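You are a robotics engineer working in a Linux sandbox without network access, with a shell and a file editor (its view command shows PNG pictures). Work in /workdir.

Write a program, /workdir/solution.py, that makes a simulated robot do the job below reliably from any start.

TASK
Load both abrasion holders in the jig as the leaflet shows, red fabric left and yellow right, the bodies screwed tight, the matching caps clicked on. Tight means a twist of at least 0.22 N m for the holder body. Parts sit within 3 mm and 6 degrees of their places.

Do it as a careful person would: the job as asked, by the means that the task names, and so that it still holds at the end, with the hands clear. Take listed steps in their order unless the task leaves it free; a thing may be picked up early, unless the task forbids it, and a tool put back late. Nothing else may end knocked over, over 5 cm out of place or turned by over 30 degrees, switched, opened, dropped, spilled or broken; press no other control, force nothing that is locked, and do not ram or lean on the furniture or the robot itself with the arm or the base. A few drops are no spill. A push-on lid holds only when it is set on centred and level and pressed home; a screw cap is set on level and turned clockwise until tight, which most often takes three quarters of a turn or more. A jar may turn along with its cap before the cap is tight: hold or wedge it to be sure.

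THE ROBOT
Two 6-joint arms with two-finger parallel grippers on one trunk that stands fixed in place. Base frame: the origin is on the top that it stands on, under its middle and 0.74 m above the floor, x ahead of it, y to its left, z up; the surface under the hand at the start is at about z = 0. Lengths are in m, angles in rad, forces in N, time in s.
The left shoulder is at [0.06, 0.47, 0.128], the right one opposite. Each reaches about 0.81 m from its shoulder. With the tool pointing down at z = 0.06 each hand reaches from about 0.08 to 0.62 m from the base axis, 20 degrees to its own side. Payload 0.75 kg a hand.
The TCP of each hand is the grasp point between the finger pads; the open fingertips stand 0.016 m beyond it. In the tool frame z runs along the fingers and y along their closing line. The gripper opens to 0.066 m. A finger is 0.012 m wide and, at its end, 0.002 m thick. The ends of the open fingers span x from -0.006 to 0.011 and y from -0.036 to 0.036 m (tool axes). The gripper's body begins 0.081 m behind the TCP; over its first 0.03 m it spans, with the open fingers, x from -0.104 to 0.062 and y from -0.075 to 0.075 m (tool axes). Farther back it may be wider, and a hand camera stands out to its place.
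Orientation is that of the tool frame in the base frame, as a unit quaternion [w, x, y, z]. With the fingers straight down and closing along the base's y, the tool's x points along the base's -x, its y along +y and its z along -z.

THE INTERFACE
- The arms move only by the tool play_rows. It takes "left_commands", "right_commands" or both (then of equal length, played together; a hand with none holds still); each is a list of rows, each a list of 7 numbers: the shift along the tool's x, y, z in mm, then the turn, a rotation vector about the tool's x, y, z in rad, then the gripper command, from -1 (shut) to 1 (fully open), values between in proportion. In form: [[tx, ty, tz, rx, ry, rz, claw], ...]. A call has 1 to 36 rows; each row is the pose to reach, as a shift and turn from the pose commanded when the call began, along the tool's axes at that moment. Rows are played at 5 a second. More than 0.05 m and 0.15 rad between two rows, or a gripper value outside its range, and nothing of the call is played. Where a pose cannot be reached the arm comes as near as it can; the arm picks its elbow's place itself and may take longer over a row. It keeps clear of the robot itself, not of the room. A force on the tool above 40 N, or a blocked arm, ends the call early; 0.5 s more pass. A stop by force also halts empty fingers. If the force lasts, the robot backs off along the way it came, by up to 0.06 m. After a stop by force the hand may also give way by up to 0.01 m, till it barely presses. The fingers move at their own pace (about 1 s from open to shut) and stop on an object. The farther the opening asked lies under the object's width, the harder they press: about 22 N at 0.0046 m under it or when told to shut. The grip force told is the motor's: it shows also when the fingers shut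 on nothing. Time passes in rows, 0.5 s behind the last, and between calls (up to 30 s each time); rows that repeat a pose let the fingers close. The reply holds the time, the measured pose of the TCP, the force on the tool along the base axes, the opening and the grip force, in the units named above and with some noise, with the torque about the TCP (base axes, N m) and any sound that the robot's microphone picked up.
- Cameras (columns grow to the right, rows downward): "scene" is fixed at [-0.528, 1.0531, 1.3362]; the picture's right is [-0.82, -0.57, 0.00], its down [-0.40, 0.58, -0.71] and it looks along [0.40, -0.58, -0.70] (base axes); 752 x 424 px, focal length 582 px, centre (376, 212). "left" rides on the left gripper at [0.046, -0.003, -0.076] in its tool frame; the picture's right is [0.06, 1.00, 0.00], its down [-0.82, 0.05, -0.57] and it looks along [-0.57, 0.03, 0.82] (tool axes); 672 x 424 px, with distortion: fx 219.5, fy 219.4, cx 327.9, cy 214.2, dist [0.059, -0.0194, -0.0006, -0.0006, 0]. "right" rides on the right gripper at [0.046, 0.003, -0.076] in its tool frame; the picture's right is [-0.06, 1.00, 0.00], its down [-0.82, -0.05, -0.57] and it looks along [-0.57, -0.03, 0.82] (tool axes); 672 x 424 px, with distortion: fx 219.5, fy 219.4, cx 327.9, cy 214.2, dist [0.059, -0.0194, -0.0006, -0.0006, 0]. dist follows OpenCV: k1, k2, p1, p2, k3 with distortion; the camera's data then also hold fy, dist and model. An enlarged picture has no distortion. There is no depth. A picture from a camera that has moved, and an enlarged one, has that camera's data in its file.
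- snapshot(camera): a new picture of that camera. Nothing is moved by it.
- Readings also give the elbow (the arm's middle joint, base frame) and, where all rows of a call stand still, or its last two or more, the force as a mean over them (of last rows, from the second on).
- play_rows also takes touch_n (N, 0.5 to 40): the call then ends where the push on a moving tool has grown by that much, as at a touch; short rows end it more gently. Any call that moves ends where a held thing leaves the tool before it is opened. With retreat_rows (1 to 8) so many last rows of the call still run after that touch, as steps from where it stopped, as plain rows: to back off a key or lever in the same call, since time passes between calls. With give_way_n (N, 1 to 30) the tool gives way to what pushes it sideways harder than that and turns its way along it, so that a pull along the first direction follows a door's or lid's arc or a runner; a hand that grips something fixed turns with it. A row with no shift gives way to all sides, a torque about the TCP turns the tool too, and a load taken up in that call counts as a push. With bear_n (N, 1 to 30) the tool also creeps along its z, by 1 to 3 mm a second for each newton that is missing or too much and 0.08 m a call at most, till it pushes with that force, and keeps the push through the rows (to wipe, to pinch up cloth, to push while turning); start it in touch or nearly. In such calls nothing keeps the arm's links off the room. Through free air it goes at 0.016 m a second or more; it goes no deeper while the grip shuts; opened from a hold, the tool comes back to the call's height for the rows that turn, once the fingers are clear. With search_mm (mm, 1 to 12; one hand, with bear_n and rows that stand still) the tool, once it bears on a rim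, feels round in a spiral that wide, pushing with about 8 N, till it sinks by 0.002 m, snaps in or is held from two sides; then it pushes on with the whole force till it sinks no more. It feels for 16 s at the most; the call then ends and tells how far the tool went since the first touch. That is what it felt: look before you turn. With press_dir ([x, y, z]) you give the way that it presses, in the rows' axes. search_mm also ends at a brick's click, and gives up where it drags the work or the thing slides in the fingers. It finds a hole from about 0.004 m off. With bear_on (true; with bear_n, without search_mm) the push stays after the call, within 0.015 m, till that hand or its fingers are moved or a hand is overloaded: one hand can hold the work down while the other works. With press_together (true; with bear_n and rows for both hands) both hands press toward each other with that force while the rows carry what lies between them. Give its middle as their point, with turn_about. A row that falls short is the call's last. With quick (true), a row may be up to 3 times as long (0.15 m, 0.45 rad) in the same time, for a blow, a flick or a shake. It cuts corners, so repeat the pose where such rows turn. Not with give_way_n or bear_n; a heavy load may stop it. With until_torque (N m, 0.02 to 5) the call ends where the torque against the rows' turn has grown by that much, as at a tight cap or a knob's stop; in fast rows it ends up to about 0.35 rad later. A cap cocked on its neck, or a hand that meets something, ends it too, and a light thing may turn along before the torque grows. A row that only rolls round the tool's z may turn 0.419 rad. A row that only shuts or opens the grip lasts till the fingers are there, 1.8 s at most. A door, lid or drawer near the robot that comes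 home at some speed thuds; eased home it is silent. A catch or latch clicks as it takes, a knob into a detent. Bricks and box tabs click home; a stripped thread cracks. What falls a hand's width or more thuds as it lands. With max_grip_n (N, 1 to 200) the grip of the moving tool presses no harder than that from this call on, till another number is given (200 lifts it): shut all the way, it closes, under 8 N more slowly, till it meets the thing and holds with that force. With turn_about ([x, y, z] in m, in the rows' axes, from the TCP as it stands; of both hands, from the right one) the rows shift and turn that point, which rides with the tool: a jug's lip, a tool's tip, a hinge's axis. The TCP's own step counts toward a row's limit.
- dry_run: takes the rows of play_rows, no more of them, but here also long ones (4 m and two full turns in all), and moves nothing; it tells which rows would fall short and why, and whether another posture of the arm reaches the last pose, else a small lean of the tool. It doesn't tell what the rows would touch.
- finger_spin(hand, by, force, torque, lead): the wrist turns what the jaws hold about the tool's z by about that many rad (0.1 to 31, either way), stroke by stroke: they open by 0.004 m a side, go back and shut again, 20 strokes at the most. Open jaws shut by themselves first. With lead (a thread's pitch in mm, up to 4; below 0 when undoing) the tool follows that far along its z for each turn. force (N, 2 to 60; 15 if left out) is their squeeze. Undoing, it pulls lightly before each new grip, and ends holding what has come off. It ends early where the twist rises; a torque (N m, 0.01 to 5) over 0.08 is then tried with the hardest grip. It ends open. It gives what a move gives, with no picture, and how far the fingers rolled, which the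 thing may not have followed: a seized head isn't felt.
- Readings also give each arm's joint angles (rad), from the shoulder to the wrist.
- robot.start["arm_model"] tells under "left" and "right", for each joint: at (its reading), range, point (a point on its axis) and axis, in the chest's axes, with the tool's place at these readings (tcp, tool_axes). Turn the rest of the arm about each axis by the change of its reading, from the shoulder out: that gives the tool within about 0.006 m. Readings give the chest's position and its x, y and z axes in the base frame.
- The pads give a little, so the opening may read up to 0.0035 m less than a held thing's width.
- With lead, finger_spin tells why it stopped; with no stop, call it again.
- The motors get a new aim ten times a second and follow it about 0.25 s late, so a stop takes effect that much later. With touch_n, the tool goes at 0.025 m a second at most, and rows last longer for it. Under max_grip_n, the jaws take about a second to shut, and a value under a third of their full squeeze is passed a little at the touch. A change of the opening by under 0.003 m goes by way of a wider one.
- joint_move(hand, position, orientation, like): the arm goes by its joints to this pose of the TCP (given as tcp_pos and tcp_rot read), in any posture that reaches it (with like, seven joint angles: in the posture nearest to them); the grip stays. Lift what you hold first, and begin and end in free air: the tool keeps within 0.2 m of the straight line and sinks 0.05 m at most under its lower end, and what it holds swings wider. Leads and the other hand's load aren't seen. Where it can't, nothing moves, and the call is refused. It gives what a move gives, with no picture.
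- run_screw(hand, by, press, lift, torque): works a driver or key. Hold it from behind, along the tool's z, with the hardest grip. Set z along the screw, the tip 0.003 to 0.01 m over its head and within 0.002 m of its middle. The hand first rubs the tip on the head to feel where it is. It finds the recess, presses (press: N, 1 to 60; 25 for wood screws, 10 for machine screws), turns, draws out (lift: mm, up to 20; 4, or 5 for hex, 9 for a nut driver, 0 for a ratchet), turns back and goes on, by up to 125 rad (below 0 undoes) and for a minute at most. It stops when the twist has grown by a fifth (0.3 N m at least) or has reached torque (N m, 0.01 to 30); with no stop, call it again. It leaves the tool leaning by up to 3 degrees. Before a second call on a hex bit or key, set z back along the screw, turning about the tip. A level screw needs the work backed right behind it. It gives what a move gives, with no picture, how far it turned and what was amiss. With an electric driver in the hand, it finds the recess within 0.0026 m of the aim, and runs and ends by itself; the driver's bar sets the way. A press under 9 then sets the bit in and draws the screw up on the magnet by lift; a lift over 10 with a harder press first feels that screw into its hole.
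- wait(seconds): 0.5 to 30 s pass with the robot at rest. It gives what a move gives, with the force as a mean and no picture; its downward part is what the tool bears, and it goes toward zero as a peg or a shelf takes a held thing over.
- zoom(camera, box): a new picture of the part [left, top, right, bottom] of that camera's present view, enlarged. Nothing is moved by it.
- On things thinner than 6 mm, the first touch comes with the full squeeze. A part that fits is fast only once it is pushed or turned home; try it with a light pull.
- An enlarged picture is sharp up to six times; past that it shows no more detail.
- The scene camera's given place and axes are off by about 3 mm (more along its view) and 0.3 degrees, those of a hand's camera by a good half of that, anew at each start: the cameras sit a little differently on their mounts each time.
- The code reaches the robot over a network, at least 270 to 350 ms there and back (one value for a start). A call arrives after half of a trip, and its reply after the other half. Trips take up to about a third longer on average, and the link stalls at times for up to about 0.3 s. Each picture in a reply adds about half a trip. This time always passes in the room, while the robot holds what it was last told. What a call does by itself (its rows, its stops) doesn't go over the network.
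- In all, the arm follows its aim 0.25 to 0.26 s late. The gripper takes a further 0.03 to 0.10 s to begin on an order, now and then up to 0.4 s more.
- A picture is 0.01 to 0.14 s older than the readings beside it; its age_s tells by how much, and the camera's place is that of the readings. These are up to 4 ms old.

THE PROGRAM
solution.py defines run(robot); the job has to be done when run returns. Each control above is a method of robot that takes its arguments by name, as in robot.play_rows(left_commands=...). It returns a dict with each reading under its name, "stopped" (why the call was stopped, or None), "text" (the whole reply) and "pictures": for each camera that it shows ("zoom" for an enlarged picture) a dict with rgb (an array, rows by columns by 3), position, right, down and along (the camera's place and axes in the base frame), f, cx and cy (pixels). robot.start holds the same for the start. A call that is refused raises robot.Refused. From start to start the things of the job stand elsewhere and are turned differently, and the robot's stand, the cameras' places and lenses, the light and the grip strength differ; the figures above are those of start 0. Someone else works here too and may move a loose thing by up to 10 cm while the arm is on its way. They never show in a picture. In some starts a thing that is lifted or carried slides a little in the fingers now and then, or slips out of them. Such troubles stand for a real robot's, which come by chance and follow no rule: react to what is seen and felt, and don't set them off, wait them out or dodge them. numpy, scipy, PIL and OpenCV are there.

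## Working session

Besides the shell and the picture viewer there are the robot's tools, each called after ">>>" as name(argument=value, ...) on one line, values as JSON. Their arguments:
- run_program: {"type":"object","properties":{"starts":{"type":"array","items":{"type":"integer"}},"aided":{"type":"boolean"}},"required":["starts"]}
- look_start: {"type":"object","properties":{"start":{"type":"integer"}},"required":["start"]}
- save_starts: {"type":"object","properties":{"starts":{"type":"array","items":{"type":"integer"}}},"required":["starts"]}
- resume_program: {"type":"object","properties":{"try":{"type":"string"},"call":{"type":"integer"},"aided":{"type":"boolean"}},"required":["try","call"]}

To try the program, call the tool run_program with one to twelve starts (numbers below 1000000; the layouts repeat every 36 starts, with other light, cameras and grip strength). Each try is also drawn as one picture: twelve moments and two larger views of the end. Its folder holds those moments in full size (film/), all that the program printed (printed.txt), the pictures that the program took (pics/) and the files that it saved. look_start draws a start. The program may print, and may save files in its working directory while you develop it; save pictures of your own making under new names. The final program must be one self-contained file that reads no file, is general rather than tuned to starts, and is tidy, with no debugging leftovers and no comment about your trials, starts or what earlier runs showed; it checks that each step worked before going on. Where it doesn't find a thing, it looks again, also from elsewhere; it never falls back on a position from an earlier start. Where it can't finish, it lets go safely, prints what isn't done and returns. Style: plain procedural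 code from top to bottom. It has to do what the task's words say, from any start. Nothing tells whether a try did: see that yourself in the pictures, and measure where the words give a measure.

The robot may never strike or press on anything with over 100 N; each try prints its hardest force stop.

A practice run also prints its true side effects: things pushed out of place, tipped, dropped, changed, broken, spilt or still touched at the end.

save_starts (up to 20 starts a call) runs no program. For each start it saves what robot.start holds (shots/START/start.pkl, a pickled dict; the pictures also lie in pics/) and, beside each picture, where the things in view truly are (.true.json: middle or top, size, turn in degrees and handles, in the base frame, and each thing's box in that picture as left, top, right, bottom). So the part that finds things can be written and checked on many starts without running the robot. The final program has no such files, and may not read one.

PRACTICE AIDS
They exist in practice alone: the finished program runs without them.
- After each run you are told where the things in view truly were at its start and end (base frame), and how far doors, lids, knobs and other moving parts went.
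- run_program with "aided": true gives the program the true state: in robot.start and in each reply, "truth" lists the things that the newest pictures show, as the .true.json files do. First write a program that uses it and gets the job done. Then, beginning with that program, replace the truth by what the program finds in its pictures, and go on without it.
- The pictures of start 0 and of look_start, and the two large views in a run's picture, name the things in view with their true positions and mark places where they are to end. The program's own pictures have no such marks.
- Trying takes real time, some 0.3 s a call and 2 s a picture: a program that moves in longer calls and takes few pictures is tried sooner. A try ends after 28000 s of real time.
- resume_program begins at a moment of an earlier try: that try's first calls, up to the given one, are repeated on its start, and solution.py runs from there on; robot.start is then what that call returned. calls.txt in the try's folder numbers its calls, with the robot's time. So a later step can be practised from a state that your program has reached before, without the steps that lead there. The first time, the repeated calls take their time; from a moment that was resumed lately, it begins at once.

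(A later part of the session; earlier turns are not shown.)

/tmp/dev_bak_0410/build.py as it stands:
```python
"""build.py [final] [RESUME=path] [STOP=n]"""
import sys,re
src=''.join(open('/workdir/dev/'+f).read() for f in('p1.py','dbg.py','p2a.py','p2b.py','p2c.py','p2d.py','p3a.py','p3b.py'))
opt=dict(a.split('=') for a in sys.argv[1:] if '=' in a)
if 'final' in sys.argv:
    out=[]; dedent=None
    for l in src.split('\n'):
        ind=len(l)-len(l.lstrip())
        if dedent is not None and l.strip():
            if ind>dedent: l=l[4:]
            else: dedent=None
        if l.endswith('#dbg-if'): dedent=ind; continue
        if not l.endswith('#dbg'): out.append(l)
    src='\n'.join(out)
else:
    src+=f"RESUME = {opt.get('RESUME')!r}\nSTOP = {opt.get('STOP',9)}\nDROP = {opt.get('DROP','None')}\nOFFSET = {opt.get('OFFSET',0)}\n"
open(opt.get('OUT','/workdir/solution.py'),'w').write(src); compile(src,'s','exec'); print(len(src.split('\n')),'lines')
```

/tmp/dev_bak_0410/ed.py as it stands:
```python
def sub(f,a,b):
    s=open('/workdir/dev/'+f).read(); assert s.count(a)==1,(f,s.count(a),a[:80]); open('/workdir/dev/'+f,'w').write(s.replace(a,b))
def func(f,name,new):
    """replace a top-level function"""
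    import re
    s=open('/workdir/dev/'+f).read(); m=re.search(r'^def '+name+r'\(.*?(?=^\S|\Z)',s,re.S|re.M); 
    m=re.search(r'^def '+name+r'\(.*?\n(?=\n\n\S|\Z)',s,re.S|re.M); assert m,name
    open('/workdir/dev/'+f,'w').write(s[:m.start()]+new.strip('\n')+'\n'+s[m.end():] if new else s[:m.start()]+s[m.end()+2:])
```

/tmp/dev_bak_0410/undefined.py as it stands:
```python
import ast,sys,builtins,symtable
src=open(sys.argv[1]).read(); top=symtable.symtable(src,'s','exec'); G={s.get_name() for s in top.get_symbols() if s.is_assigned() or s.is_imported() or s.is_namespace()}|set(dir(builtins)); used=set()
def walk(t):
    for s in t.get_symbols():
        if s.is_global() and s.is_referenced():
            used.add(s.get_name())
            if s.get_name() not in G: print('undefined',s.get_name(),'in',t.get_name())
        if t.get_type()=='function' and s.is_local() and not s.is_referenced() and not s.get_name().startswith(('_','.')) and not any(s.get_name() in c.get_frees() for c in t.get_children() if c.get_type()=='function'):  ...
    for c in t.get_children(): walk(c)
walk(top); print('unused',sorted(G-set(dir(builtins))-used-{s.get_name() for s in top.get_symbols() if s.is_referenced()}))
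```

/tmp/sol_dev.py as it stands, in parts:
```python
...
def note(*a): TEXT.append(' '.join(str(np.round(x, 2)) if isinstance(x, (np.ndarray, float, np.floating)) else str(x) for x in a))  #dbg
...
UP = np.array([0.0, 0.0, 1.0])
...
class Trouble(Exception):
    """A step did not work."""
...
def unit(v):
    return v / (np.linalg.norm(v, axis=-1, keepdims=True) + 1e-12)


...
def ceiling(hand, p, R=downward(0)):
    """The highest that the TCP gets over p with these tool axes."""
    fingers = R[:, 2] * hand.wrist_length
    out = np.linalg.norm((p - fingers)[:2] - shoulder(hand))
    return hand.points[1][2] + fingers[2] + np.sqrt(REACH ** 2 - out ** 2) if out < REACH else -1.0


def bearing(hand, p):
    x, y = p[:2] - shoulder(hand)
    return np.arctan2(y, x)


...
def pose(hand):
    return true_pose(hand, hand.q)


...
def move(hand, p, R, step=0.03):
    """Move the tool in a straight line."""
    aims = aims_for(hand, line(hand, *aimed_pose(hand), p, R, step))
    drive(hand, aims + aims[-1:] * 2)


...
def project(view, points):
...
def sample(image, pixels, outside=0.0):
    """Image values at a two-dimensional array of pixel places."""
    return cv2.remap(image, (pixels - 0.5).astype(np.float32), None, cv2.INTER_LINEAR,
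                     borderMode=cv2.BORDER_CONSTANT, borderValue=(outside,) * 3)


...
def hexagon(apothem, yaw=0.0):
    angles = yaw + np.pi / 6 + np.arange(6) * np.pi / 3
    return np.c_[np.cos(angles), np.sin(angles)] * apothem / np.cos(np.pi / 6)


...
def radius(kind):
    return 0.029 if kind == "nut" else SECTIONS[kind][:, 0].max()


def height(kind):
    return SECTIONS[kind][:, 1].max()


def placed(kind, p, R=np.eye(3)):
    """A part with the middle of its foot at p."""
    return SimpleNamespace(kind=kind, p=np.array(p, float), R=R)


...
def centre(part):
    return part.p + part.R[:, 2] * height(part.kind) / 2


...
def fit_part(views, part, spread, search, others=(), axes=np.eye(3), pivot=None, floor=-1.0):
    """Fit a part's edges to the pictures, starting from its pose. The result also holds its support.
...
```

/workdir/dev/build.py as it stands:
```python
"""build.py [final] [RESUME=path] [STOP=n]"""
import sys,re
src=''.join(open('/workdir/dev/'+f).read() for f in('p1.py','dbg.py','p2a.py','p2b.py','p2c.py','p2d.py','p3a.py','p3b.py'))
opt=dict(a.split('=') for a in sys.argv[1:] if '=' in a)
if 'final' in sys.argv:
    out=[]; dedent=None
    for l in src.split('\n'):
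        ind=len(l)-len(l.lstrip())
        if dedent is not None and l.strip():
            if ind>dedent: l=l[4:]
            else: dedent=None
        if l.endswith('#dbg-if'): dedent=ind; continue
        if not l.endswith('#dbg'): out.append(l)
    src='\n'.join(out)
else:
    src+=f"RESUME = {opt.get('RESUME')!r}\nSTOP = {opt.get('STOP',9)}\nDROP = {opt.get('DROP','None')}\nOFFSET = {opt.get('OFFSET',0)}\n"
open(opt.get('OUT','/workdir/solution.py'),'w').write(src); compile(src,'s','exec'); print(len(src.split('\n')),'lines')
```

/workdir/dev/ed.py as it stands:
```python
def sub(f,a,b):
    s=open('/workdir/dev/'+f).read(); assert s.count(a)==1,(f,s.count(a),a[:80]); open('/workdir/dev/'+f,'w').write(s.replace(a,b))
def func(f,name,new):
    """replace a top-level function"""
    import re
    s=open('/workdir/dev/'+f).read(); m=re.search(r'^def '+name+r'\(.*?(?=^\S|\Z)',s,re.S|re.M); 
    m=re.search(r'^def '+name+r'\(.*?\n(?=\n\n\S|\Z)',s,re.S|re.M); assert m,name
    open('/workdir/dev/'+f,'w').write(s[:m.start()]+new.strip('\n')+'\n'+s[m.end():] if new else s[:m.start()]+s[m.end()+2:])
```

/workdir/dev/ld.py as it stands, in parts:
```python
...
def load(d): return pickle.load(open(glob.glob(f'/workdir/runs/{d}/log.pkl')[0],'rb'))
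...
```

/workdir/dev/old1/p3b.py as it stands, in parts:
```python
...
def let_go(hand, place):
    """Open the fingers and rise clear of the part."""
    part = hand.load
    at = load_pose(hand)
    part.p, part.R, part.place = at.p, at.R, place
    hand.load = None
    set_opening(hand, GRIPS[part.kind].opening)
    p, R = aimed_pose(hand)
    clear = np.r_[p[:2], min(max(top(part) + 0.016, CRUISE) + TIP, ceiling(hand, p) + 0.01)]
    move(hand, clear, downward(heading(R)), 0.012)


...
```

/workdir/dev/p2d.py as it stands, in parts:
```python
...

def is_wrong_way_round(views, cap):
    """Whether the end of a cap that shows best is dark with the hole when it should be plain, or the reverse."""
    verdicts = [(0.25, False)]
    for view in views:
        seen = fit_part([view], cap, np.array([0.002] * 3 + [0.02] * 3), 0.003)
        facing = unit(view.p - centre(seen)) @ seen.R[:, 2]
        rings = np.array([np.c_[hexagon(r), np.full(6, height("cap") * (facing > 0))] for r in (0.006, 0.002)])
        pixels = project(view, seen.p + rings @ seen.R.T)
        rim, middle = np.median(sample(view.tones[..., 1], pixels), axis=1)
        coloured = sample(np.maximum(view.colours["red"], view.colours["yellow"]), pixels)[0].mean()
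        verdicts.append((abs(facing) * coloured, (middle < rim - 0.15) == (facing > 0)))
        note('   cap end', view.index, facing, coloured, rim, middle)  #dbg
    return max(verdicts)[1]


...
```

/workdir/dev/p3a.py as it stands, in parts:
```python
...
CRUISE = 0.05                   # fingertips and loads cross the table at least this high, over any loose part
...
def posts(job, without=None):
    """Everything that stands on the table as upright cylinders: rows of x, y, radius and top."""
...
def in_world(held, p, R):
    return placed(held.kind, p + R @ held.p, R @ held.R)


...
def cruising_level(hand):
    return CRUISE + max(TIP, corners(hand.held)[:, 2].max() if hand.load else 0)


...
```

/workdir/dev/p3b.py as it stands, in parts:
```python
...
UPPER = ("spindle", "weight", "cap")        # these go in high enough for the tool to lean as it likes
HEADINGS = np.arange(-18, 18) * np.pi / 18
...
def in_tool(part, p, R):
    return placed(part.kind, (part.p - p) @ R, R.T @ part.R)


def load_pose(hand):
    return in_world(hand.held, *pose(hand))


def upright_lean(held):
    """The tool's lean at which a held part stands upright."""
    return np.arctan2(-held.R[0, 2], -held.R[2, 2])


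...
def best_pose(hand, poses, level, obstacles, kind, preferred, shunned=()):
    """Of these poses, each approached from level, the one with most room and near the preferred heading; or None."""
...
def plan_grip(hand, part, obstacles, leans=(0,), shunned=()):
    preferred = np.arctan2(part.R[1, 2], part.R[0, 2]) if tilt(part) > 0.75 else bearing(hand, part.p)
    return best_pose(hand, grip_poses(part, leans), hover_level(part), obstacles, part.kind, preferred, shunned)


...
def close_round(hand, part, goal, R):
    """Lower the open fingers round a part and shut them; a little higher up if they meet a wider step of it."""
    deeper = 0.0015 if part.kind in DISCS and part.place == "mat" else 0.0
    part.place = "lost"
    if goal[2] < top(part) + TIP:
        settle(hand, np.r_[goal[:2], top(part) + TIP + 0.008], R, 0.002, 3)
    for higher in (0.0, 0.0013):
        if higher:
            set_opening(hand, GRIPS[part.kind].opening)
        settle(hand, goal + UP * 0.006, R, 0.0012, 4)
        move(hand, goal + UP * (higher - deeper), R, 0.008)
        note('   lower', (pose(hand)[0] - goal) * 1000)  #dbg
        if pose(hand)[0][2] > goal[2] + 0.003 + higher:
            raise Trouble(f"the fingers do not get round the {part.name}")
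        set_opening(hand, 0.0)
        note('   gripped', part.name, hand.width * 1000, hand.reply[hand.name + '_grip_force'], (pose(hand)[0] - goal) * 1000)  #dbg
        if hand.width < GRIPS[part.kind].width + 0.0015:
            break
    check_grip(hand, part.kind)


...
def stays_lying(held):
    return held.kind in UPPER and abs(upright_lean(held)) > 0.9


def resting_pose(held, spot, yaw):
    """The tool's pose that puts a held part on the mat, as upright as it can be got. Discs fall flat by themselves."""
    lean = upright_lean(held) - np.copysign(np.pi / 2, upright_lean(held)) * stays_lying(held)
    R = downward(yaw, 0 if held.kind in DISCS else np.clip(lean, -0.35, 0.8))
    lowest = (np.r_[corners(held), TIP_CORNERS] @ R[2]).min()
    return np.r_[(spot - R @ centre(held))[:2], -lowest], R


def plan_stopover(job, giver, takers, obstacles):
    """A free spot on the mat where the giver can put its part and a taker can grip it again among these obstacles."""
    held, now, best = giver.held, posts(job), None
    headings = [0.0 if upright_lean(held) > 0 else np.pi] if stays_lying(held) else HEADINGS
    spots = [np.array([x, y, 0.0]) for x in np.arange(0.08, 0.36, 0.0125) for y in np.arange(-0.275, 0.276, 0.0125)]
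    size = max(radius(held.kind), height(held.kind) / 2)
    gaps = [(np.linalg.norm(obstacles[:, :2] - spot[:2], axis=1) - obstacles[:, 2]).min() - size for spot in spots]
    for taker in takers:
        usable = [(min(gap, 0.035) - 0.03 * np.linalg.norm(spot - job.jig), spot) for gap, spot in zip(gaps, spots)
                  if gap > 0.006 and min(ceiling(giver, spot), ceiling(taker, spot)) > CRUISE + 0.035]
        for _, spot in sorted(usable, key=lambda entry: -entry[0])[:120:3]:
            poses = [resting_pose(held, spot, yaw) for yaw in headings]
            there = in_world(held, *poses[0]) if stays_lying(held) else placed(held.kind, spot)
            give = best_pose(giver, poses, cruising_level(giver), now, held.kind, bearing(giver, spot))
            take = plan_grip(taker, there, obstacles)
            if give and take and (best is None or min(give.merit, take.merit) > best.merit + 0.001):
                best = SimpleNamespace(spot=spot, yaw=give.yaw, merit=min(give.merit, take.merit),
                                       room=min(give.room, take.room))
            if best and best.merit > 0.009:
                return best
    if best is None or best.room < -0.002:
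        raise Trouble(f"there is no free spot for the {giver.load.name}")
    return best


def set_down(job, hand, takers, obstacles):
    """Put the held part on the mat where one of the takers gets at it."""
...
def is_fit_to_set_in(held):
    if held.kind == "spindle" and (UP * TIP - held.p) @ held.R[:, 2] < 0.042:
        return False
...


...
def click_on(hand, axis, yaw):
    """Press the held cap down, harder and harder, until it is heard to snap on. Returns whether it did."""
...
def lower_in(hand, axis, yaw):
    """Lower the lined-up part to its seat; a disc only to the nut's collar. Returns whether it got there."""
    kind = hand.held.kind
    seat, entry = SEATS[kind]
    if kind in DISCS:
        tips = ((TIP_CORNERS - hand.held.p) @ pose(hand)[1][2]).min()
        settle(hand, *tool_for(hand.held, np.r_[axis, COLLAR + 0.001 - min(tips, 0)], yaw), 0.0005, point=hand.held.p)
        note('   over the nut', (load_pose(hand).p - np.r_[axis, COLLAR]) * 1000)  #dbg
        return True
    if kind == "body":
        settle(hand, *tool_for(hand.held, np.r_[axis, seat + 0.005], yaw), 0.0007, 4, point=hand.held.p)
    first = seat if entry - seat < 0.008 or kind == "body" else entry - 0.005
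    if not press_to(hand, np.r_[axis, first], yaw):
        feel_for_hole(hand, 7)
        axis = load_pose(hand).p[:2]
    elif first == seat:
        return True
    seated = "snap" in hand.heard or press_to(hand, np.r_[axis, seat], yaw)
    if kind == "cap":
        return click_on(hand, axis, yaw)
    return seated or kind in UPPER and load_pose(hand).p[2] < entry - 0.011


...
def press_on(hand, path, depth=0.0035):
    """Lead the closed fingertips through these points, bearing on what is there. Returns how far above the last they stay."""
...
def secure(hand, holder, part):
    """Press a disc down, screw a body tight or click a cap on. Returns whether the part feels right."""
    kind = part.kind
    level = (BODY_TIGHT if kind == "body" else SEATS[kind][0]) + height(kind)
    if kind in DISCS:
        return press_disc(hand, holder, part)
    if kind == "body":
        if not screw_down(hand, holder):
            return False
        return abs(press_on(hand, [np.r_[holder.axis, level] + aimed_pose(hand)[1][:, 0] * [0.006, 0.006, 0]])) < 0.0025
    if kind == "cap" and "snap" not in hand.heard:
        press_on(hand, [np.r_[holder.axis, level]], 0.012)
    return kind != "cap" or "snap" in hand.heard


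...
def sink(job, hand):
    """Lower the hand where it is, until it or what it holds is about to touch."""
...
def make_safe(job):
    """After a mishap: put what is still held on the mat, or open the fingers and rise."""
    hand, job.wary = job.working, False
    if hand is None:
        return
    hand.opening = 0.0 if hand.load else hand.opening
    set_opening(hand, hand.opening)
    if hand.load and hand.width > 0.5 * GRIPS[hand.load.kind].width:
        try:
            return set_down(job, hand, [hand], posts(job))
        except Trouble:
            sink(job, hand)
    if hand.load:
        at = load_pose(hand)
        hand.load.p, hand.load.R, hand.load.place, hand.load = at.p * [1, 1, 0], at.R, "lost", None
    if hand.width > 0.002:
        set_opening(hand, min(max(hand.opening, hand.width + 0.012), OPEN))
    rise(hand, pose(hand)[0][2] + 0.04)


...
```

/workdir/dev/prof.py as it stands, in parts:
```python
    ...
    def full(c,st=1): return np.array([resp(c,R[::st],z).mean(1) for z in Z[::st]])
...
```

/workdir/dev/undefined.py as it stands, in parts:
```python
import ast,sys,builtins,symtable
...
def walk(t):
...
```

```bash
cd /workdir/runs; for r in 029_start72 029_start78; do echo "## $r"; sed -n '/checkpoint.*red cap/,/checkpoint.*yellow cap/p' $r/notes.txt | grep "^found.* cap\|^pick.* cap\|^set in.* cap\|^set down.* cap\|^!!\|pressed\|felt\|heard: snap'\|cap end\|held" | cut -c1-130 | head -24; done;  sed -n '/DROP yellow cap/,$p' 029_start74/notes.txt | grep "cap end\|^found\|held\|pressed" | cut -c1-120
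```

```text
## 029_start72
pick left red cap [177.82  58.38  15.42] yaw -1.57 0.8 room 8.09 t 1531.4
set down left red cap [292.5 125.    0. ] yaw -3.14 room 17.96 t 1562.2
   held 624 cap 0.77 0.78 [ 1.04 -0.39  0.54] -2.36
   cap end 638 0.25 0.98 4.36 4.35
   cap end 641 -0.15 0.82 4.62 4.21
   cap end 644 -0.35 1.0 4.4 4.11
found red cap loose [285.47 120.92   8.14] [1.   0.03 0.05] [([0.288, 0.125, 0.009], 86), ([0.151, 0.18, 0.008], 0)]
pick left red cap [277.53 120.68   7.77] yaw 0.03 -0.0 room 13.81 t 1634.8
set in left red cap 1 yaw -1.17 1.52 t 1662.7
   held 658 cap 0.71 0.72 [ 0.01 -0.48  0.51] 1.54
   held 663 cap 0.73 0.76 [ 0.04 -0.49  0.53] 1.54
   pressed [ 0.46  0.01 -3.05] [-0.1 -2.3  4.8] 
   reply 666 1691.5 ['heard: snap']
   pressed [ 0.32  0.12 -0.55] [-0.9  0.1  6.5] heard: snap
## 029_start78
pick left red cap [175.88 -64.12   8.53] yaw -1.25 -0.0 room 5.85 t 1425.0
set down left red cap [105.  137.5   0. ] yaw -3.14 room 15.81 t 1451.9
   held 603 cap 0.86 0.86 [-0.93  0.44  0.85] -1.57
   cap end 617 0.31 1.0 4.2 4.2
   cap end 620 -0.05 0.27 4.5 4.49
   cap end 623 -0.4 1.0 4.07 3.84
found red cap loose [104.92 137.32   9.39] [ 1.    0.   -0.02] [([0.108, 0.124, 0.009], 90), ([0.125, 0.224, 0.008], 0)]
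pick left red cap [ 96.97 137.28   9.54] yaw 0.0 -0.0 room 18.08 t 1526.8
set in left red cap 1 yaw -1.05 1.57 t 1556.7
   held 638 cap 0.78 0.8 [-0.34  0.47 -0.02] 1.6
   held 642 cap 0.69 0.7 [-0.66  0.4   0.81] 1.6
   held 646 cap 0.65 0.6 [-0.66  0.41  0.85] 1.6
   pressed [-0.12  0.6  -3.07] [-0.2 -0.5  5.7] 
   reply 649 1595.7 ['heard: snap']
   pressed [-0.32  0.63 -0.13] [-0.6  0.   7.2] heard: snap
   cap end 675 0.3 1.0 5.04 5.07
   cap end 678 -0.18 0.87 5.03 5.11
   cap end 681 -0.51 1.0 5.06 4.8
found yellow cap loose [  89.06 -105.48    9.38] [-0.91  0.42 -0.01] [([0.078, -0.103, 0.009], 86)]
   held 697 cap 0.85 0.85 [-0.63 -0.01  1.21] -1.54
   cap end 711 -0.35 1.0 4.84 4.75
   cap end 714 -0.05 1.0 4.94 4.92
   cap end 717 0.35 1.0 5.19 5.19
found yellow cap loose [ 128.81 -137.27    9.67] [-1.   -0.04 -0.06] [([0.117, -0.135, 0.009], 86)]
   held 731 cap 0.96 0.96 [ 0.6  -0.23  0.92] -1.67
   cap end 745 0.39 1.0 4.99 5.0
   cap end 748 0.05 0.99 5.07 5.07
   cap end 751 -0.32 1.0 5.05 4.92
found yellow cap loose [ 130.1  -137.82    9.16] [-1.   -0.04 -0.02] [([0.118, -0.136, 0.009], 90)]
   held 765 cap 0.86 0.86 [-0.67 -0.14  1.07] -1.6
   cap end 779 -0.41 1.0 5.04 4.84
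   cap end 782 -0.1 1.0 5.16 5.27
   cap end 785 0.31 1.0 5.07 5.06
found yellow cap loose [ 129.81 -137.35    9.57] [ 1.    0.01 -0.01] [([0.118, -0.135, 0.009], 90)]
   held 800 cap 0.9 0.9 [-0.44 -0.13  1.43] 1.59
   held 806 cap 0.9 0.91 [-0.51 -0.12  1.58] 1.59
   pressed [-0.17 -0.75 -0.18] [0.3 2.7 4. ] heard: thud
   pressed [-0.49 -0.88 -0.04] [0.5 1.4 7.1] heard: thud
   pressed on 5.0 [-0.47 -0.74 -1.05] [ 0.3 -1.2  8.7] heard: thudheard: snap
```

```bash
cd /workdir/dev; mkdir -p old3; cp p*.py old3/; cat > /tmp/e.py <<'E'
from ed import *
func('p2d.py','is_wrong_way_round','''def is_wrong_way_round(views, cap):
    """Whether the views show a dark hole at the end of a cap that should be plain, and none at the other."""
    doubt = 0.0
    for view in views:
        seen = fit_part([view], cap, np.array([0.002] * 3 + [0.02] * 3), 0.003)
        facing = unit(view.p - centre(seen)) @ seen.R[:, 2]
        rings = np.array([np.c_[hexagon(r), np.full(6, height("cap") * (facing > 0))] for r in (0.006, 0.002)])
        pixels = project(view, seen.p + rings @ seen.R.T)
        rim, middle = np.median(sample(view.tones[..., 1], pixels), axis=1)
        coloured = sample(np.maximum(view.colours["red"], view.colours["glossy yellow"]), pixels)[0].mean()
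        doubt += facing * abs(facing) * coloured * (rim - middle - 0.07 - 0.08 * abs(facing))
        note('   cap end', view.index, facing, coloured, rim, middle)  #dbg
    return doubt > 0
''')
func('p3b.py','plan_stopover','''def plan_stopover(job, giver, takers, obstacles):
    """A free spot on the mat where the giver can put its part and a taker can grip it again among these obstacles."""
    held, now, best = giver.held, posts(job), None
    lying = stays_lying(held)
    spots = [np.array([x, y, 0.0]) for x in np.arange(0.08, 0.36, 0.0125) for y in np.arange(-0.275, 0.276, 0.0125)]
    size = max(radius(held.kind), height(held.kind) / 2)
    gaps = [(np.linalg.norm(obstacles[:, :2] - spot[:2], axis=1) - obstacles[:, 2]).min() - size for spot in spots]
    for taker in takers:
        usable = [(min(gap, 0.035) - 0.03 * np.linalg.norm(spot - job.jig), spot) for gap, spot in zip(gaps, spots)
                  if gap > 0.006 and min(ceiling(giver, spot), ceiling(taker, spot)) > CRUISE + 0.035]
        for _, spot in sorted(usable, key=lambda entry: -entry[0])[:120:3]:
            for headings in HEADINGS[::2, None] if lying else [HEADINGS]:
                poses = [resting_pose(held, spot, yaw) for yaw in headings]
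                there = in_world(held, *poses[0]) if lying else placed(held.kind, spot)
                give = best_pose(giver, poses, cruising_level(giver), now, held.kind, bearing(giver, spot))
                take = give and plan_grip(taker, there, obstacles)
                if take and is_fit_to_set_in(in_tool(there, take.p, take.R)) \\
                        and (best is None or min(give.merit, take.merit) > best.merit + 0.001):
                    best = SimpleNamespace(spot=spot, yaw=give.yaw, merit=min(give.merit, take.merit),
                                           room=min(give.room, take.room))
            if best and best.merit > 0.009:
                return best
    if best is None or best.room < -0.002:
        raise Trouble(f"there is no free spot for the {giver.load.name}")
    return best
''')
sub('p3b.py','''    if kind == "cap":
        return click_on(hand, axis, yaw)
    return seated or kind in UPPER and load_pose(hand).p[2] < entry - 0.011
''','''    # Pushed by leaning fingers, a cap would turn between them; it is then pressed on afterwards.
    if kind == "cap" and abs(upright_lean(hand.held)) < 0.2:
        return click_on(hand, axis, yaw)
    return seated or kind in UPPER and load_pose(hand).p[2] < entry - (0.006 if kind == "cap" else 0.011)
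''')
sub('p3b.py','''    if kind == "cap" and "snap" not in hand.heard:
        press_on(hand, [np.r_[holder.axis, level]], 0.012)
''','''    for depth in (0.01, 0.015, 0.02):
        if kind == "cap" and "snap" not in hand.heard:
            press_on(hand, [np.r_[holder.axis, level]], depth)
''')
sub('p3b.py','''        try:
            return set_down(job, hand, [hand], posts(job))
        except Trouble:
            sink(job, hand)
''','''        part = hand.load
        try:
            set_down(job, hand, [hand], posts(job))
            part.place = "lost"
            return
        except Trouble:
            sink(job, hand)
''')
sub('p3b.py','''        move(hand, goal + UP * (higher - deeper), R, 0.008)
        note('   lower', (pose(hand)[0] - goal) * 1000)  #dbg
        if pose(hand)[0][2] > goal[2] + 0.003 + higher:
            raise Trouble(f"the fingers do not get round the {part.name}")
''','''        for beyond in (deeper, deeper + 0.002):
            move(hand, goal + UP * (higher - beyond), R, 0.008)
            note('   lower', (pose(hand)[0] - goal) * 1000)  #dbg
            if pose(hand)[0][2] < goal[2] + 0.003 + higher:
                break
        else:
            raise Trouble(f"the fingers do not get round the {part.name}")
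''')
E
PYTHONPATH=.:$PYTHONPATH python /tmp/e.py; grep -h "^set in .* cap" ../runs/02[78]*/notes.txt ../runs/019*/notes.txt | awk '{print $(NF-2)}' | sort | uniq -c; grep -h "^set in .* \(weight\|spindle\)" ../runs/02[78]*/notes.txt ../runs/019*/notes.txt | awk '{l=$(NF-2); if (l>0.1||l<-0.1) print $4,l}' | sort | uniq -c; ls ../runs/029_start114/ck* ../runs/029_start115/ck* | sed 's/.*start//' | tr '\n' ' '; grep "checkpoint.*cap" ../runs/029_start11[45]/notes.txt
```

```text
     30 -0.0
      2 -0.01
     20 0.0
114/ck119.pkl 114/ck166.pkl 114/ck197.pkl 114/ck223.pkl 114/ck268.pkl 114/ck292.pkl 114/ck313.pkl 114/ck386.pkl 114/ck44.pkl 114/ck457.pkl 114/ck584.pkl 114/ck607.pkl 114/ck636.pkl 114/ck660.pkl 114/ck94.pkl 115/ck148.pkl 115/ck204.pkl 115/ck233.pkl 115/ck282.pkl 115/ck307.pkl 115/ck339.pkl 115/ck417.pkl 115/ck44.pkl 115/ck496.pkl 115/ck522.pkl 115/ck553.pkl 115/ck579.pkl 115/ck605.pkl 115/ck70.pkl 115/ck96.pkl ../runs/029_start114/notes.txt:== checkpoint 660 red cap t 1703.6
../runs/029_start115/notes.txt:== checkpoint 605 red cap t 1425.1
```

```bash
cd /workdir/dev; python build.py "DROP=[5,2,'spindle','cap']"; python undefined.py ../solution.py | grep -v "unused local"
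```

```text
2421 lines
undefined part in top
unused ['OFFSET', 'T0', 'copy', 'os', 'run']
```

>>> run_program(starts=[114,115,116,117,118,119,120,121], aided=true)

```text
start 114: the program ran to its end; ended at 2018 s after 726 calls; force stops 0; side effects: none; picture: runs/030_start114/film.png
truly, at the start (base frame, m): ring nut middle [0.262, 0.443, 0.007], turned -147.0 degrees; red fabric disc middle [0.362, -0.017, 0.016], turned 89.0 degrees; foam disc middle [0.362, 0.225, 0.021], turned 90.0 degrees; steel insert middle [0.097, 0.279, 0.009], turned 32.0 degrees; spindle middle [0.362, 0.086, 0.051], turned 90.0 degrees; loading weight middle [0.206, 0.314, 0.012], turned 176.0 degrees; ring nut middle [0.118, 0.036, 0.007], turned -147.0 degrees; yellow fabric disc middle [0.362, 0.155, 0.02], turned 90.0 degrees; foam disc middle [0.359, -0.081, 0.015], turned 84.0 degrees; steel insert middle [0.252, -0.165, 0.009], turned 56.0 degrees; spindle middle [0.362, 0.034, 0.051], turned 90.0 degrees; loading weight middle [0.395, -0.192, 0.012], turned 114.0 degrees; holder body middle [0.297, 0.302, 0.021], turned -18.0 degrees; red marker cap middle [0.224, -0.081, 0.008], turned 89.0 degrees; holder body middle [0.271, -0.347, 0.021], turned 166.0 degrees; yellow marker cap middle [0.125, 0.224, 0.008], turned -169.0 degrees
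truly, at the end (base frame, m): ring nut middle [0.262, 0.11, 0.015], turned 148.0 degrees; spindle middle [0.262, 0.11, 0.084], turned 96.0 degrees; loading weight middle [0.262, 0.11, 0.104], turned 176.0 degrees; ring nut middle [0.262, 0.01, 0.015], turned -92.0 degrees; spindle middle [0.262, 0.01, 0.084], turned -161.0 degrees; loading weight middle [0.263, 0.01, 0.104], turned 94.0 degrees; holder body middle [0.262, 0.11, 0.037], turned -48.0 degrees; red marker cap middle [0.288, 0.047, 0.017], turned -124.0 degrees; holder body middle [0.262, 0.01, 0.037], turned 168.0 degrees; yellow marker cap middle [0.125, 0.224, 0.008], turned -169.0 degrees
Stopped: the red cap cannot be gripped as it lies
Not done in the red holder: red cap
Not done in the yellow holder: yellow cap
t 2018.2 cpu 510 MB 442 [7, 7] ['DROP spindle [265.03 124.49  73.99]', 'the right arm was stopped (stopped in row 9 (ri', 'DROP red cap [267.1  122.46 156.92]', 'the red cap cannot be gripped as it lies', 'the red cap cannot be gripped as it lies', 'the red cap cannot be gripped as it lies', 'the red cap cannot be gripped as it lies', 'the red cap cannot be gripped as it lies']

start 115: the program ran to its end; ended at 2139 s after 821 calls; force stops 0; side effects: none; picture: runs/030_start115/film.png
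truly, at the start (base frame, m): ring nut middle [0.405, 0.296, 0.007], turned 163.0 degrees; red fabric disc middle [0.313, -0.064, 0.015], turned 94.0 degrees; foam disc middle [0.308, 0.173, 0.021], turned 92.0 degrees; steel insert middle [0.183, 0.25, 0.009], turned 5.0 degrees; spindle middle [0.312, 0.036, 0.051], turned 90.0 degrees; loading weight middle [0.218, 0.186, 0.012], turned -94.0 degrees; ring nut middle [0.104, 0.003, 0.007], turned -125.0 degrees; yellow fabric disc middle [0.312, 0.097, 0.02], turned 90.0 degrees; foam disc middle [0.314, -0.137, 0.017], turned 98.0 degrees; steel insert middle [0.2, -0.228, 0.009], turned -52.0 degrees; spindle middle [0.312, -0.016, 0.051], turned 90.0 degrees; loading weight middle [0.079, -0.296, 0.012], turned -104.0 degrees; holder body middle [0.047, 0.295, 0.021], turned 22.0 degrees; red marker cap middle [0.353, -0.395, 0.008], turned -44.0 degrees; holder body middle [0.348, -0.286, 0.021], turned -115.0 degrees; yellow marker cap middle [0.26, 0.296, 0.008], turned -141.0 degrees
truly, at the end (base frame, m): ring nut middle [0.212, 0.06, 0.015], turned 89.0 degrees; loading weight middle [0.212, 0.059, 0.104], turned -99.0 degrees; ring nut middle [0.212, -0.04, 0.015], turned -31.0 degrees; spindle middle [0.212, -0.04, 0.084], turned 83.0 degrees; loading weight middle [0.212, -0.04, 0.104], turned -135.0 degrees; holder body middle [0.212, 0.06, 0.037], turned 45.0 degrees; red marker cap middle [0.212, 0.06, 0.128], turned 98.0 degrees; holder body middle [0.212, -0.04, 0.037], turned -42.0 degrees; yellow marker cap middle [0.212, -0.04, 0.128], turned -51.0 degrees; sieve cover middle [0.152, 0.795, 0.014], turned -90.0 degrees
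t 2139.1 cpu 370 MB 432 [8, 8] ['the nut is not where it was', 'DROP spindle [320.99  53.61  75.99]', 'DROP red cap [ 280.65 -277.77   60.42]', "a pose is beyond a joint's range"]

start 116: the program ran to its end; ended at 1529 s after 642 calls; force stops 0; side effects: none; picture: runs/030_start116/film.png
truly, at the start (base frame, m): ring nut middle [0.071, 0.177, 0.007], turned 140.0 degrees; red fabric disc middle [0.361, -0.138, 0.02], turned 87.0 degrees; foam disc middle [0.366, 0.133, 0.021], turned 90.0 degrees; steel insert middle [0.273, 0.199, 0.009], turned 32.0 degrees; spindle middle [0.362, -0.014, 0.051], turned 90.0 degrees; loading weight middle [0.147, 0.011, 0.012], turned -163.0 degrees; ring nut middle [0.132, -0.21, 0.007], turned 138.0 degrees; yellow fabric disc middle [0.361, 0.065, 0.02], turned 93.0 degrees; foam disc middle [0.362, -0.205, 0.021], turned 90.0 degrees; steel insert middle [0.04, -0.255, 0.009], turned -39.0 degrees; spindle middle [0.362, -0.066, 0.051], turned 90.0 degrees; loading weight middle [0.225, -0.376, 0.012], turned 1.0 degrees; holder body middle [0.049, 0.319, 0.021], turned 111.0 degrees; red marker cap middle [0.234, -0.319, 0.008], turned 149.0 degrees; holder body middle [0.346, -0.319, 0.021], turned 15.0 degrees; yellow marker cap middle [0.448, 0.153, 0.008], turned -57.0 degrees
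truly, at the end (base frame, m): ring nut middle [0.262, 0.01, 0.015], turned -152.0 degrees; spindle middle [0.262, 0.01, 0.084], turned -18.0 degrees; loading weight middle [0.262, 0.01, 0.104], turned -133.0 degrees; ring nut middle [0.262, -0.09, 0.015], turned 90.0 degrees; spindle middle [0.262, -0.09, 0.084], turned 94.0 degrees; loading weight middle [0.263, -0.09, 0.104], turned 21.0 degrees; holder body middle [0.262, 0.01, 0.037], turned 144.0 degrees; red marker cap middle [0.262, 0.01, 0.128], turned 82.0 degrees; holder body middle [0.262, -0.09, 0.037], turned 21.0 degrees; yellow marker cap middle [0.262, -0.09, 0.128], turned -9.0 degrees; sieve cover middle [0.202, 0.745, 0.014], turned -90.0 degrees
t 1528.7 cpu 215 MB 386 [8, 8] ['DROP spindle [257.19 -96.85  71.72]', 'DROP red cap [ 281.41 -244.6   156.46]']

start 117: the program ran to its end; ended at 1867 s after 758 calls; force stops 0; side effects: none; picture: runs/030_start117/film.png
truly, at the start (base frame, m): ring nut middle [0.285, 0.204, 0.007], turned 140.0 degrees; red fabric disc middle [0.362, -0.035, 0.02], turned 90.0 degrees; foam disc middle [0.358, 0.215, 0.021], turned 91.0 degrees; steel insert middle [0.414, 0.389, 0.009], turned 36.0 degrees; spindle middle [0.362, 0.086, 0.051], turned 90.0 degrees; loading weight middle [0.376, 0.465, 0.012], turned -160.0 degrees; ring nut middle [0.275, -0.339, 0.007], turned 89.0 degrees; yellow fabric disc middle [0.361, 0.159, 0.02], turned 91.0 degrees; foam disc middle [0.362, -0.105, 0.021], turned 90.0 degrees; steel insert middle [0.365, -0.202, 0.009], turned 138.0 degrees; spindle middle [0.362, 0.034, 0.051], turned 90.0 degrees; loading weight middle [0.112, 0.055, 0.012], turned -80.0 degrees; holder body middle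 [0.293, 0.292, 0.021], turned 102.0 degrees; red marker cap middle [0.336, -0.306, 0.008], turned -51.0 degrees; holder body middle [0.243, -0.237, 0.021], turned -121.0 degrees; yellow marker cap middle [0.42, 0.253, 0.008], turned -143.0 degrees
truly, at the end (base frame, m): ring nut middle [0.262, 0.11, 0.015], turned 149.0 degrees; loading weight middle [0.263, 0.11, 0.104], turned 149.0 degrees; ring nut middle [0.262, 0.01, 0.015], turned 149.0 degrees; spindle middle [0.262, 0.01, 0.084], turned -162.0 degrees; loading weight middle [0.262, 0.011, 0.104], turned 40.0 degrees; holder body middle [0.262, 0.11, 0.037], turned 77.0 degrees; red marker cap middle [0.263, 0.11, 0.128], turned -149.0 degrees; holder body middle [0.262, 0.01, 0.037], turned -135.0 degrees; yellow marker cap middle [0.262, 0.011, 0.128], turned 77.0 degrees; leaflet middle [0.576, 0.108, 0.133], turned -84.0 degrees
t 1866.7 cpu 343 MB 396 [8, 8] ['DROP spindle [266.61 105.01  79.36]', 'DROP red cap [159.34  47.14  80.56]']

start 118: the program ran to its end; ended at 1727 s after 593 calls; force stops 0; side effects: none; picture: runs/030_start118/film.png
truly, at the start (base frame, m): ring nut middle [0.257, 0.521, 0.007], turned -129.0 degrees; red fabric disc middle [0.36, -0.028, 0.02], turned 93.0 degrees; foam disc middle [0.362, 0.225, 0.021], turned 90.0 degrees; steel insert middle [0.358, 0.35, 0.009], turned -54.0 degrees; spindle middle [0.362, 0.086, 0.051], turned 90.0 degrees; loading weight middle [0.289, 0.221, 0.012], turned -78.0 degrees; ring nut middle [0.189, -0.357, 0.007], turned -122.0 degrees; yellow fabric disc middle [0.359, 0.158, 0.02], turned 92.0 degrees; foam disc middle [0.362, -0.105, 0.021], turned 90.0 degrees; steel insert middle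 [0.151, -0.136, 0.009], turned -102.0 degrees; spindle middle [0.362, 0.034, 0.051], turned 90.0 degrees; loading weight middle [0.312, -0.325, 0.012], turned -111.0 degrees; holder body middle [0.086, 0.168, 0.021], turned -102.0 degrees; red marker cap middle [0.319, -0.162, 0.008], turned 135.0 degrees; holder body middle [0.234, -0.18, 0.021], turned -78.0 degrees; yellow marker cap middle [0.164, 0.325, 0.008], turned -16.0 degrees
truly, at the end (base frame, m): ring nut middle [0.262, 0.11, 0.015], turned 148.0 degrees; spindle middle [0.362, 0.086, 0.051], turned 90.0 degrees; loading weight middle [0.289, 0.221, 0.012], turned -78.0 degrees; ring nut middle [0.262, 0.011, 0.015], turned -90.0 degrees; steel insert middle [0.261, 0.011, 0.025], turned -115.0 degrees; spindle middle [0.362, 0.034, 0.051], turned 90.0 degrees; loading weight middle [0.312, -0.325, 0.012], turned -111.0 degrees; holder body middle [0.262, 0.11, 0.037], turned -84.0 degrees; red marker cap middle [0.319, -0.162, 0.008], turned 135.0 degrees; holder body middle [0.164, 0.041, 0.02], turned -111.0 degrees; leaflet middle [0.561, 0.041, 0.133], turned -98.0 degrees
Stopped: a pose is beyond a joint's range
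The hand could not be taken away: a pose is beyond a joint's range
Not done in the red holder: spindle, weight, red cap
Not done in the yellow holder: body, spindle, weight, yellow cap
t 1726.7 cpu 520 MB 466 [5, 4] ['the right arm was stopped (stopped in row 13 (r', 'the right arm was stopped (stopped in row 13 (r', 'the right arm was stopped (stopped in row 13 (r', 'the left arm was stopped (out of reach)', 'the left arm was stopped (out of reach)', 'the left arm was stopped (out of reach)', "a pose is beyond a joint's range", "a pose is beyond a joint's range"]

start 119: the program ran to its end; ended at 1853 s after 607 calls; force stops 0; side effects: none; picture: runs/030_start119/film.png
truly, at the start (base frame, m): ring nut middle [0.175, -0.123, 0.007], turned -82.0 degrees; red fabric disc middle [0.36, -0.138, 0.02], turned 89.0 degrees; foam disc middle [0.362, 0.126, 0.021], turned 89.0 degrees; steel insert middle [0.255, 0.181, 0.009], turned -92.0 degrees; spindle middle [0.362, -0.014, 0.051], turned 90.0 degrees; loading weight middle [0.128, 0.035, 0.012], turned -46.0 degrees; ring nut middle [0.192, -0.471, 0.007], turned 144.0 degrees; yellow fabric disc middle [0.363, 0.041, 0.018], turned 85.0 degrees; foam disc middle [0.36, -0.194, 0.021], turned 94.0 degrees; steel insert middle [0.177, -0.31, 0.009], turned -155.0 degrees; spindle middle [0.362, -0.066, 0.051], turned 90.0 degrees; loading weight middle [0.413, -0.462, 0.012], turned -136.0 degrees; holder body middle [0.184, 0.142, 0.021], turned -100.0 degrees; red marker cap middle [0.486, -0.298, 0.008], turned -25.0 degrees; holder body middle [0.138, -0.227, 0.021], turned -100.0 degrees; yellow marker cap middle [0.491, 0.221, 0.008], turned -27.0 degrees
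truly, at the end (base frame, m): ring nut middle [0.262, 0.01, 0.015], turned 150.0 degrees; steel insert middle [0.261, 0.01, 0.025], turned -82.0 degrees; spindle middle [0.362, -0.014, 0.051], turned 90.0 degrees; loading weight middle [0.128, 0.035, 0.012], turned -46.0 degrees; ring nut middle [0.262, -0.09, 0.015], turned -150.0 degrees; steel insert middle [0.261, -0.09, 0.025], turned -160.0 degrees; spindle middle [0.362, -0.066, 0.051], turned 90.0 degrees; loading weight middle [0.413, -0.462, 0.012], turned -136.0 degrees; holder body middle [0.164, 0.046, 0.021], turned -118.0 degrees; red marker cap middle [0.486, -0.298, 0.008], turned -25.0 degrees; holder body middle [0.138, -0.227, 0.021], turned -100.0 degrees; yellow marker cap middle [0.491, 0.221, 0.008], turned -27.0 degrees
Stopped: the body cannot be gripped as it lies
Not done in the red holder: body, spindle, weight, red cap
Not done in the yellow holder: body, spindle, weight, yellow cap
t 1853.2 cpu 618 MB 671 [4, 4] ['the left arm was stopped (stopped in row 14 (le', 'the body cannot be gripped as it lies', 'the body cannot be gripped as it lies', 'the body cannot be gripped as it lies', 'the body cannot be gripped as it lies', 'the body cannot be gripped as it lies', 'the body is not where it was', 'the body cannot be gripped as it lies']

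start 120: the program ran to its end; ended at 1640 s after 672 calls; force stops 0; side effects: ab cap1 is still touched; picture: runs/030_start120/film.png
truly, at the start (base frame, m): ring nut middle [0.168, 0.129, 0.007], turned -173.0 degrees; red fabric disc middle [0.361, -0.122, 0.018], turned 84.0 degrees; foam disc middle [0.367, 0.131, 0.021], turned 89.0 degrees; steel insert middle [0.258, 0.117, 0.009], turned -75.0 degrees; spindle middle [0.362, -0.014, 0.051], turned 90.0 degrees; loading weight middle [0.198, 0.349, 0.012], turned -126.0 degrees; ring nut middle [0.096, -0.297, 0.007], turned 8.0 degrees; yellow fabric disc middle [0.362, 0.055, 0.02], turned 90.0 degrees; foam disc middle [0.361, -0.206, 0.021], turned 86.0 degrees; steel insert middle [0.229, -0.297, 0.009], turned -61.0 degrees; spindle middle [0.362, -0.066, 0.051], turned 90.0 degrees; loading weight middle [0.134, -0.083, 0.012], turned -106.0 degrees; holder body middle [0.445, 0.146, 0.021], turned -162.0 degrees; red marker cap middle [0.42, -0.192, 0.008], turned -2.0 degrees; holder body middle [0.137, -0.164, 0.021], turned 71.0 degrees; yellow marker cap middle [0.315, 0.019, 0.008], turned 85.0 degrees
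truly, at the end (base frame, m): ring nut middle [0.262, 0.01, 0.015], turned -152.0 degrees; spindle middle [0.262, 0.01, 0.084], turned -18.0 degrees; loading weight middle [0.262, 0.009, 0.104], turned -135.0 degrees; ring nut middle [0.262, -0.09, 0.015], turned -32.0 degrees; spindle middle [0.262, -0.09, 0.084], turned 86.0 degrees; loading weight middle [0.262, -0.09, 0.104], turned -114.0 degrees; holder body middle [0.262, 0.01, 0.037], turned 4.0 degrees; red marker cap middle [0.262, 0.01, 0.128], turned 128.0 degrees; holder body middle [0.262, -0.09, 0.037], turned 33.0 degrees; yellow marker cap middle [0.136, 0.0, 0.076], turned -21.0 degrees; leaflet middle [0.55, -0.121, 0.133], turned -88.0 degrees
Stopped: a pose is beyond a joint's range
The hand could not be taken away: a pose is beyond a joint's range
Not done in the yellow holder: yellow cap
t 1640.2 cpu 226 MB 382 [8, 7] ['DROP yellow cap [246.5    5.51  77.74]', 'the weight is not where it was', 'there is no free spot for the yellow cap', 'there is no free spot for the yellow cap', "a pose is beyond a joint's range", "a pose is beyond a joint's range", "a pose is beyond a joint's range", "a pose is beyond a joint's range"]

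start 121: the program ran to its end; ended at 1339 s after 579 calls; force stops 0; side effects: none; picture: runs/030_start121/film.png
truly, at the start (base frame, m): ring nut middle [0.113, 0.02, 0.007], turned 64.0 degrees; red fabric disc middle [0.364, -0.02, 0.017], turned 98.0 degrees; foam disc middle [0.362, 0.21, 0.018], turned 82.0 degrees; steel insert middle [0.416, 0.392, 0.009], turned -34.0 degrees; spindle middle [0.362, 0.086, 0.051], turned 90.0 degrees; loading weight middle [0.386, 0.301, 0.012], turned 161.0 degrees; ring nut middle [0.058, -0.144, 0.007], turned -1.0 degrees; yellow fabric disc middle [0.362, 0.155, 0.02], turned 90.0 degrees; foam disc middle [0.362, -0.105, 0.021], turned 90.0 degrees; steel insert middle [0.274, -0.404, 0.009], turned 39.0 degrees; spindle middle [0.362, 0.034, 0.051], turned 90.0 degrees; loading weight middle [0.298, -0.279, 0.012], turned -4.0 degrees; holder body middle [0.28, 0.422, 0.021], turned 154.0 degrees; red marker cap middle [0.419, 0.062, 0.008], turned 32.0 degrees; holder body middle [0.244, -0.137, 0.021], turned 167.0 degrees; yellow marker cap middle [0.128, 0.235, 0.008], turned 115.0 degrees
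truly, at the end (base frame, m): ring nut middle [0.262, 0.11, 0.015], turned 28.0 degrees; loading weight middle [0.262, 0.111, 0.104], turned 141.0 degrees; ring nut middle [0.262, 0.01, 0.015], turned -92.0 degrees; spindle middle [0.262, 0.01, 0.084], turned -161.0 degrees; loading weight middle [0.263, 0.01, 0.104], turned 6.0 degrees; holder body middle [0.262, 0.11, 0.037], turned 96.0 degrees; red marker cap middle [0.262, 0.11, 0.128], turned 69.0 degrees; holder body middle [0.262, 0.01, 0.037], turned 139.0 degrees; yellow marker cap middle [0.262, 0.01, 0.128], turned -125.0 degrees
t 1338.6 cpu 119 MB 368 [8, 8] ['DROP red cap [292.28  51.32 121.27]']
```

```bash
cd /workdir/dev; for r in 118 119; do echo "## $r"; grep -v "   spot\|settle\|jig fit\|trim\|stops so far: [0-9]*\(, the hardest at [0-9]* N\)\?'\]\|   disc \|   cal" ../runs/030_start$r/notes.txt | awk '/left the tool|stopped in row 1[34]/{f=1} {b[NR]=$0} f&&!d{for(i=NR-5;i<NR;i++)print b[i]; d=1} f{print}' | cut -c1-215 | head -42; done
```

```text
## 118
pick right nut [ 209.23 -355.21    0.85] yaw 0.7 -0.0 room 37.22 t 148.3
   seen 69 nut 0.74 [ 0.48 -0.74 -0.06] [0. 0. 1.]
   lower [-0.05 -0.36 -0.16]
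   gripped nut 43.5 32.9 [-0.27 -0.57 -0.68]
set in right nut -1 yaw 1.27 0.0 t 170.7
   reply 76 174.4 ['stopped in row 13 (right hand): the held thing left the tool; the commanded pose is now the measured one']
!! trouble the right arm was stopped (stopped in row 13 (right hand): the held thing left the tool; the commanded pose is now the measured one)
   anchor 178.7 [ 1.08  3.44 -7.67 -0.47  7.14  2.56] [ 1.18 -1.65 16.97 -0.07 -7.25  4.03] []
found nut mat [ 229.65 -275.2     6.95] [0. 0. 1.] [([0.209, -0.276, 0.007], 0)]
pick right nut [ 229.65 -275.2     0.  ] yaw 0.87 -0.0 room 32.3 t 238.7
   seen 96 nut 0.74 [-0.07 -0.02  0.46] [0. 0. 1.]
   lower [ 0.47 -0.07  0.56]
   gripped nut 43.2 33.2 [ 0.25 -0.37  0.05]
set in right nut -1 yaw 1.14 -0.0 t 287.3
   held 107 nut 0.74 0.73 [ 0.22  0.44 -0.49] -0.0
   held 112 nut 0.75 0.75 [ 0.23  0.45 -0.51] -0.0
   lined up 1 [ 0.77  0.42 -1.19]
   pressed [-0.36  0.34 -0.32] [ 0.2  2.9 10.5] 
   truth [('ring nut', [-21.0, -51.0], [0.008, 0.022], 0)]
   inspect 116 nut 0.77 [  0.21  -0.09  -0.    -0.     0.   -31.94]
== checkpoint 118 red fabric t 314.0
pick right red fabric [379. -26.  19.] yaw 1.92 -0.0 room 5.98 t 314.0
   discs [(0.99, 0.0, 0.98), (0.57, 0.48, 0.4)]
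   seen 118 red fabric 0.98 [ 3.09 -0.71  0.05] [ 0. -0.  1.]
   lower [ 0.58 -0.14  0.14]
   gripped red fabric 36.2 32.7 [ 0.99 -0.76 -0.99]
set in right red fabric 1 yaw 0.17 -0.0 t 331.5
   held 128 fabric 0.94 0.93 [0.03 0.36 0.35] 0.0
   slid? 0.66 0.66 0.35 0.35 [0.01 0.36 0.68] -0.02
   held 134 fabric 0.66 0.06 [0.09 0.4  0.5 ] -0.01
   held 137 fabric 0.95 0.95 [0.97 0.34 0.38] 0.0
   lined up 1 [ 0.12 -0.68  9.32]
   over the nut [ 0.02 -0.27  4.98]
   felt -0.14 
   truth [('red fabric disc', [-21.0, 48.0], [0.011, 0.013], 0)]
   colour 150 red fabric 1.0 {'red': 1.0, 'yellow': 0.0, 'glossy yellow': 0.0, 'pale': 0.0, 'black': 0.0}
== checkpoint 152 yellow fabric t 390.7
pick left yellow fabric [379. 158.  19.] yaw -0.87 -0.0 room 5.22 t 390.7
   discs [(0.99, 0.0, 1.0), (0.73, 0.95, 0.55)]
   seen 152 yellow fabric 1.0 [0.94 1.19 1.23] [-0.  0.  1.]
   lower [-0.49  0.13 -0.4 ]
   gripped yellow fabric 36.5 33.7 [-1.    0.92 -2.17]
## 119
pick left body [208.11 158.1    0.68] yaw -1.22 -0.0 room 30.48 t 745.3
   seen 318 body 0.81 [-0.69  1.48  0.32] [0. 0. 1.]
   lower [0.37 0.84 0.67]
   gripped body 51.3 33.3 [0.76 0.57 0.44]
set in left body 1 yaw -0.87 0.0 t 768.8
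   reply 325 772.6 ['stopped in row 14 (left hand): the held thing left the tool; the commanded pose is now the measured one']
!! trouble the left arm was stopped (stopped in row 14 (left hand): the held thing left the tool; the commanded pose is now the measured one)
   anchor 777.0 [-0.15 -0.99  0.28  1.44  4.99  1.4 ] [  0.04  22.23  20.94  -1.09 -10.4    4.6 ] []
survey 14 [('weight', 153, 51, 2.4), ('weight', 435, -445, 1.8), ('body', 162, -210, 1.8), ('yellow cap', 517, 234, 0.9)]
   tight route -15.0
survey 15 [('yellow cap', 516, 235, 3.9), ('weight', 151, 52, 3.6), ('red cap', 509, -280, 3.0), ('body', 162, -210, 3.1), ('weight', 435, -445, 1.8)]
found body loose [382.08 -12.29  22.26] [-0.95 -0.01 -0.31] []
!! trouble the body cannot be gripped as it lies
found body loose [382.37 -21.52  22.96] [-0.94  0.01 -0.33] []
!! trouble the body cannot be gripped as it lies
found body loose [380.97 -21.5   28.29] [-0.95 -0.01 -0.31] []
!! trouble the body cannot be gripped as it lies
found body loose [380.98 -23.94  28.13] [-0.95  0.   -0.31] []
!! trouble the body cannot be gripped as it lies
survey 14 [('weight', 152, 51, 2.4), ('body', 162, -210, 1.8), ('weight', 435, -445, 1.8), ('yellow cap', 517, 235, 0.9)]
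   tight route -15.0
survey 15 [('weight', 151, 52, 3.5), ('body', 162, -210, 3.2), ('red cap', 509, -280, 3.0), ('yellow cap', 516, 235, 3.1), ('weight', 435, -445, 1.8)]
found body loose [381.99 -25.08  22.3 ] [-0.95 -0.   -0.32] []
!! trouble the body cannot be gripped as it lies
found body loose [379.27 -15.03  27.48] [ 0.98 -0.    0.19] []
pick left body [359.15 -15.02  23.54] yaw -0.0 0.55 room 1.6 t 1570.0
   seen 547 body 0.36 [ 1.9   1.02 -0.95] [ 0.98 -0.02  0.2 ]
!! trouble the body is not where it was
survey 14 [('weight', 153, 51, 2.4), ('weight', 435, -444, 1.8), ('body', 162, -210, 1.2), ('yellow cap', 517, 235, 0.9)]
   tight route -15.0
survey 15 [('yellow cap', 517, 235, 3.9), ('weight', 151, 52, 3.6), ('red cap', 509, -280, 3.0), ('body', 162, -210, 2.5), ('weight', 435, -444, 1.8)]
found body loose [380.   -18.53  28.7 ] [-0.95 -0.   -0.32] []
!! trouble the body cannot be gripped as it lies
```

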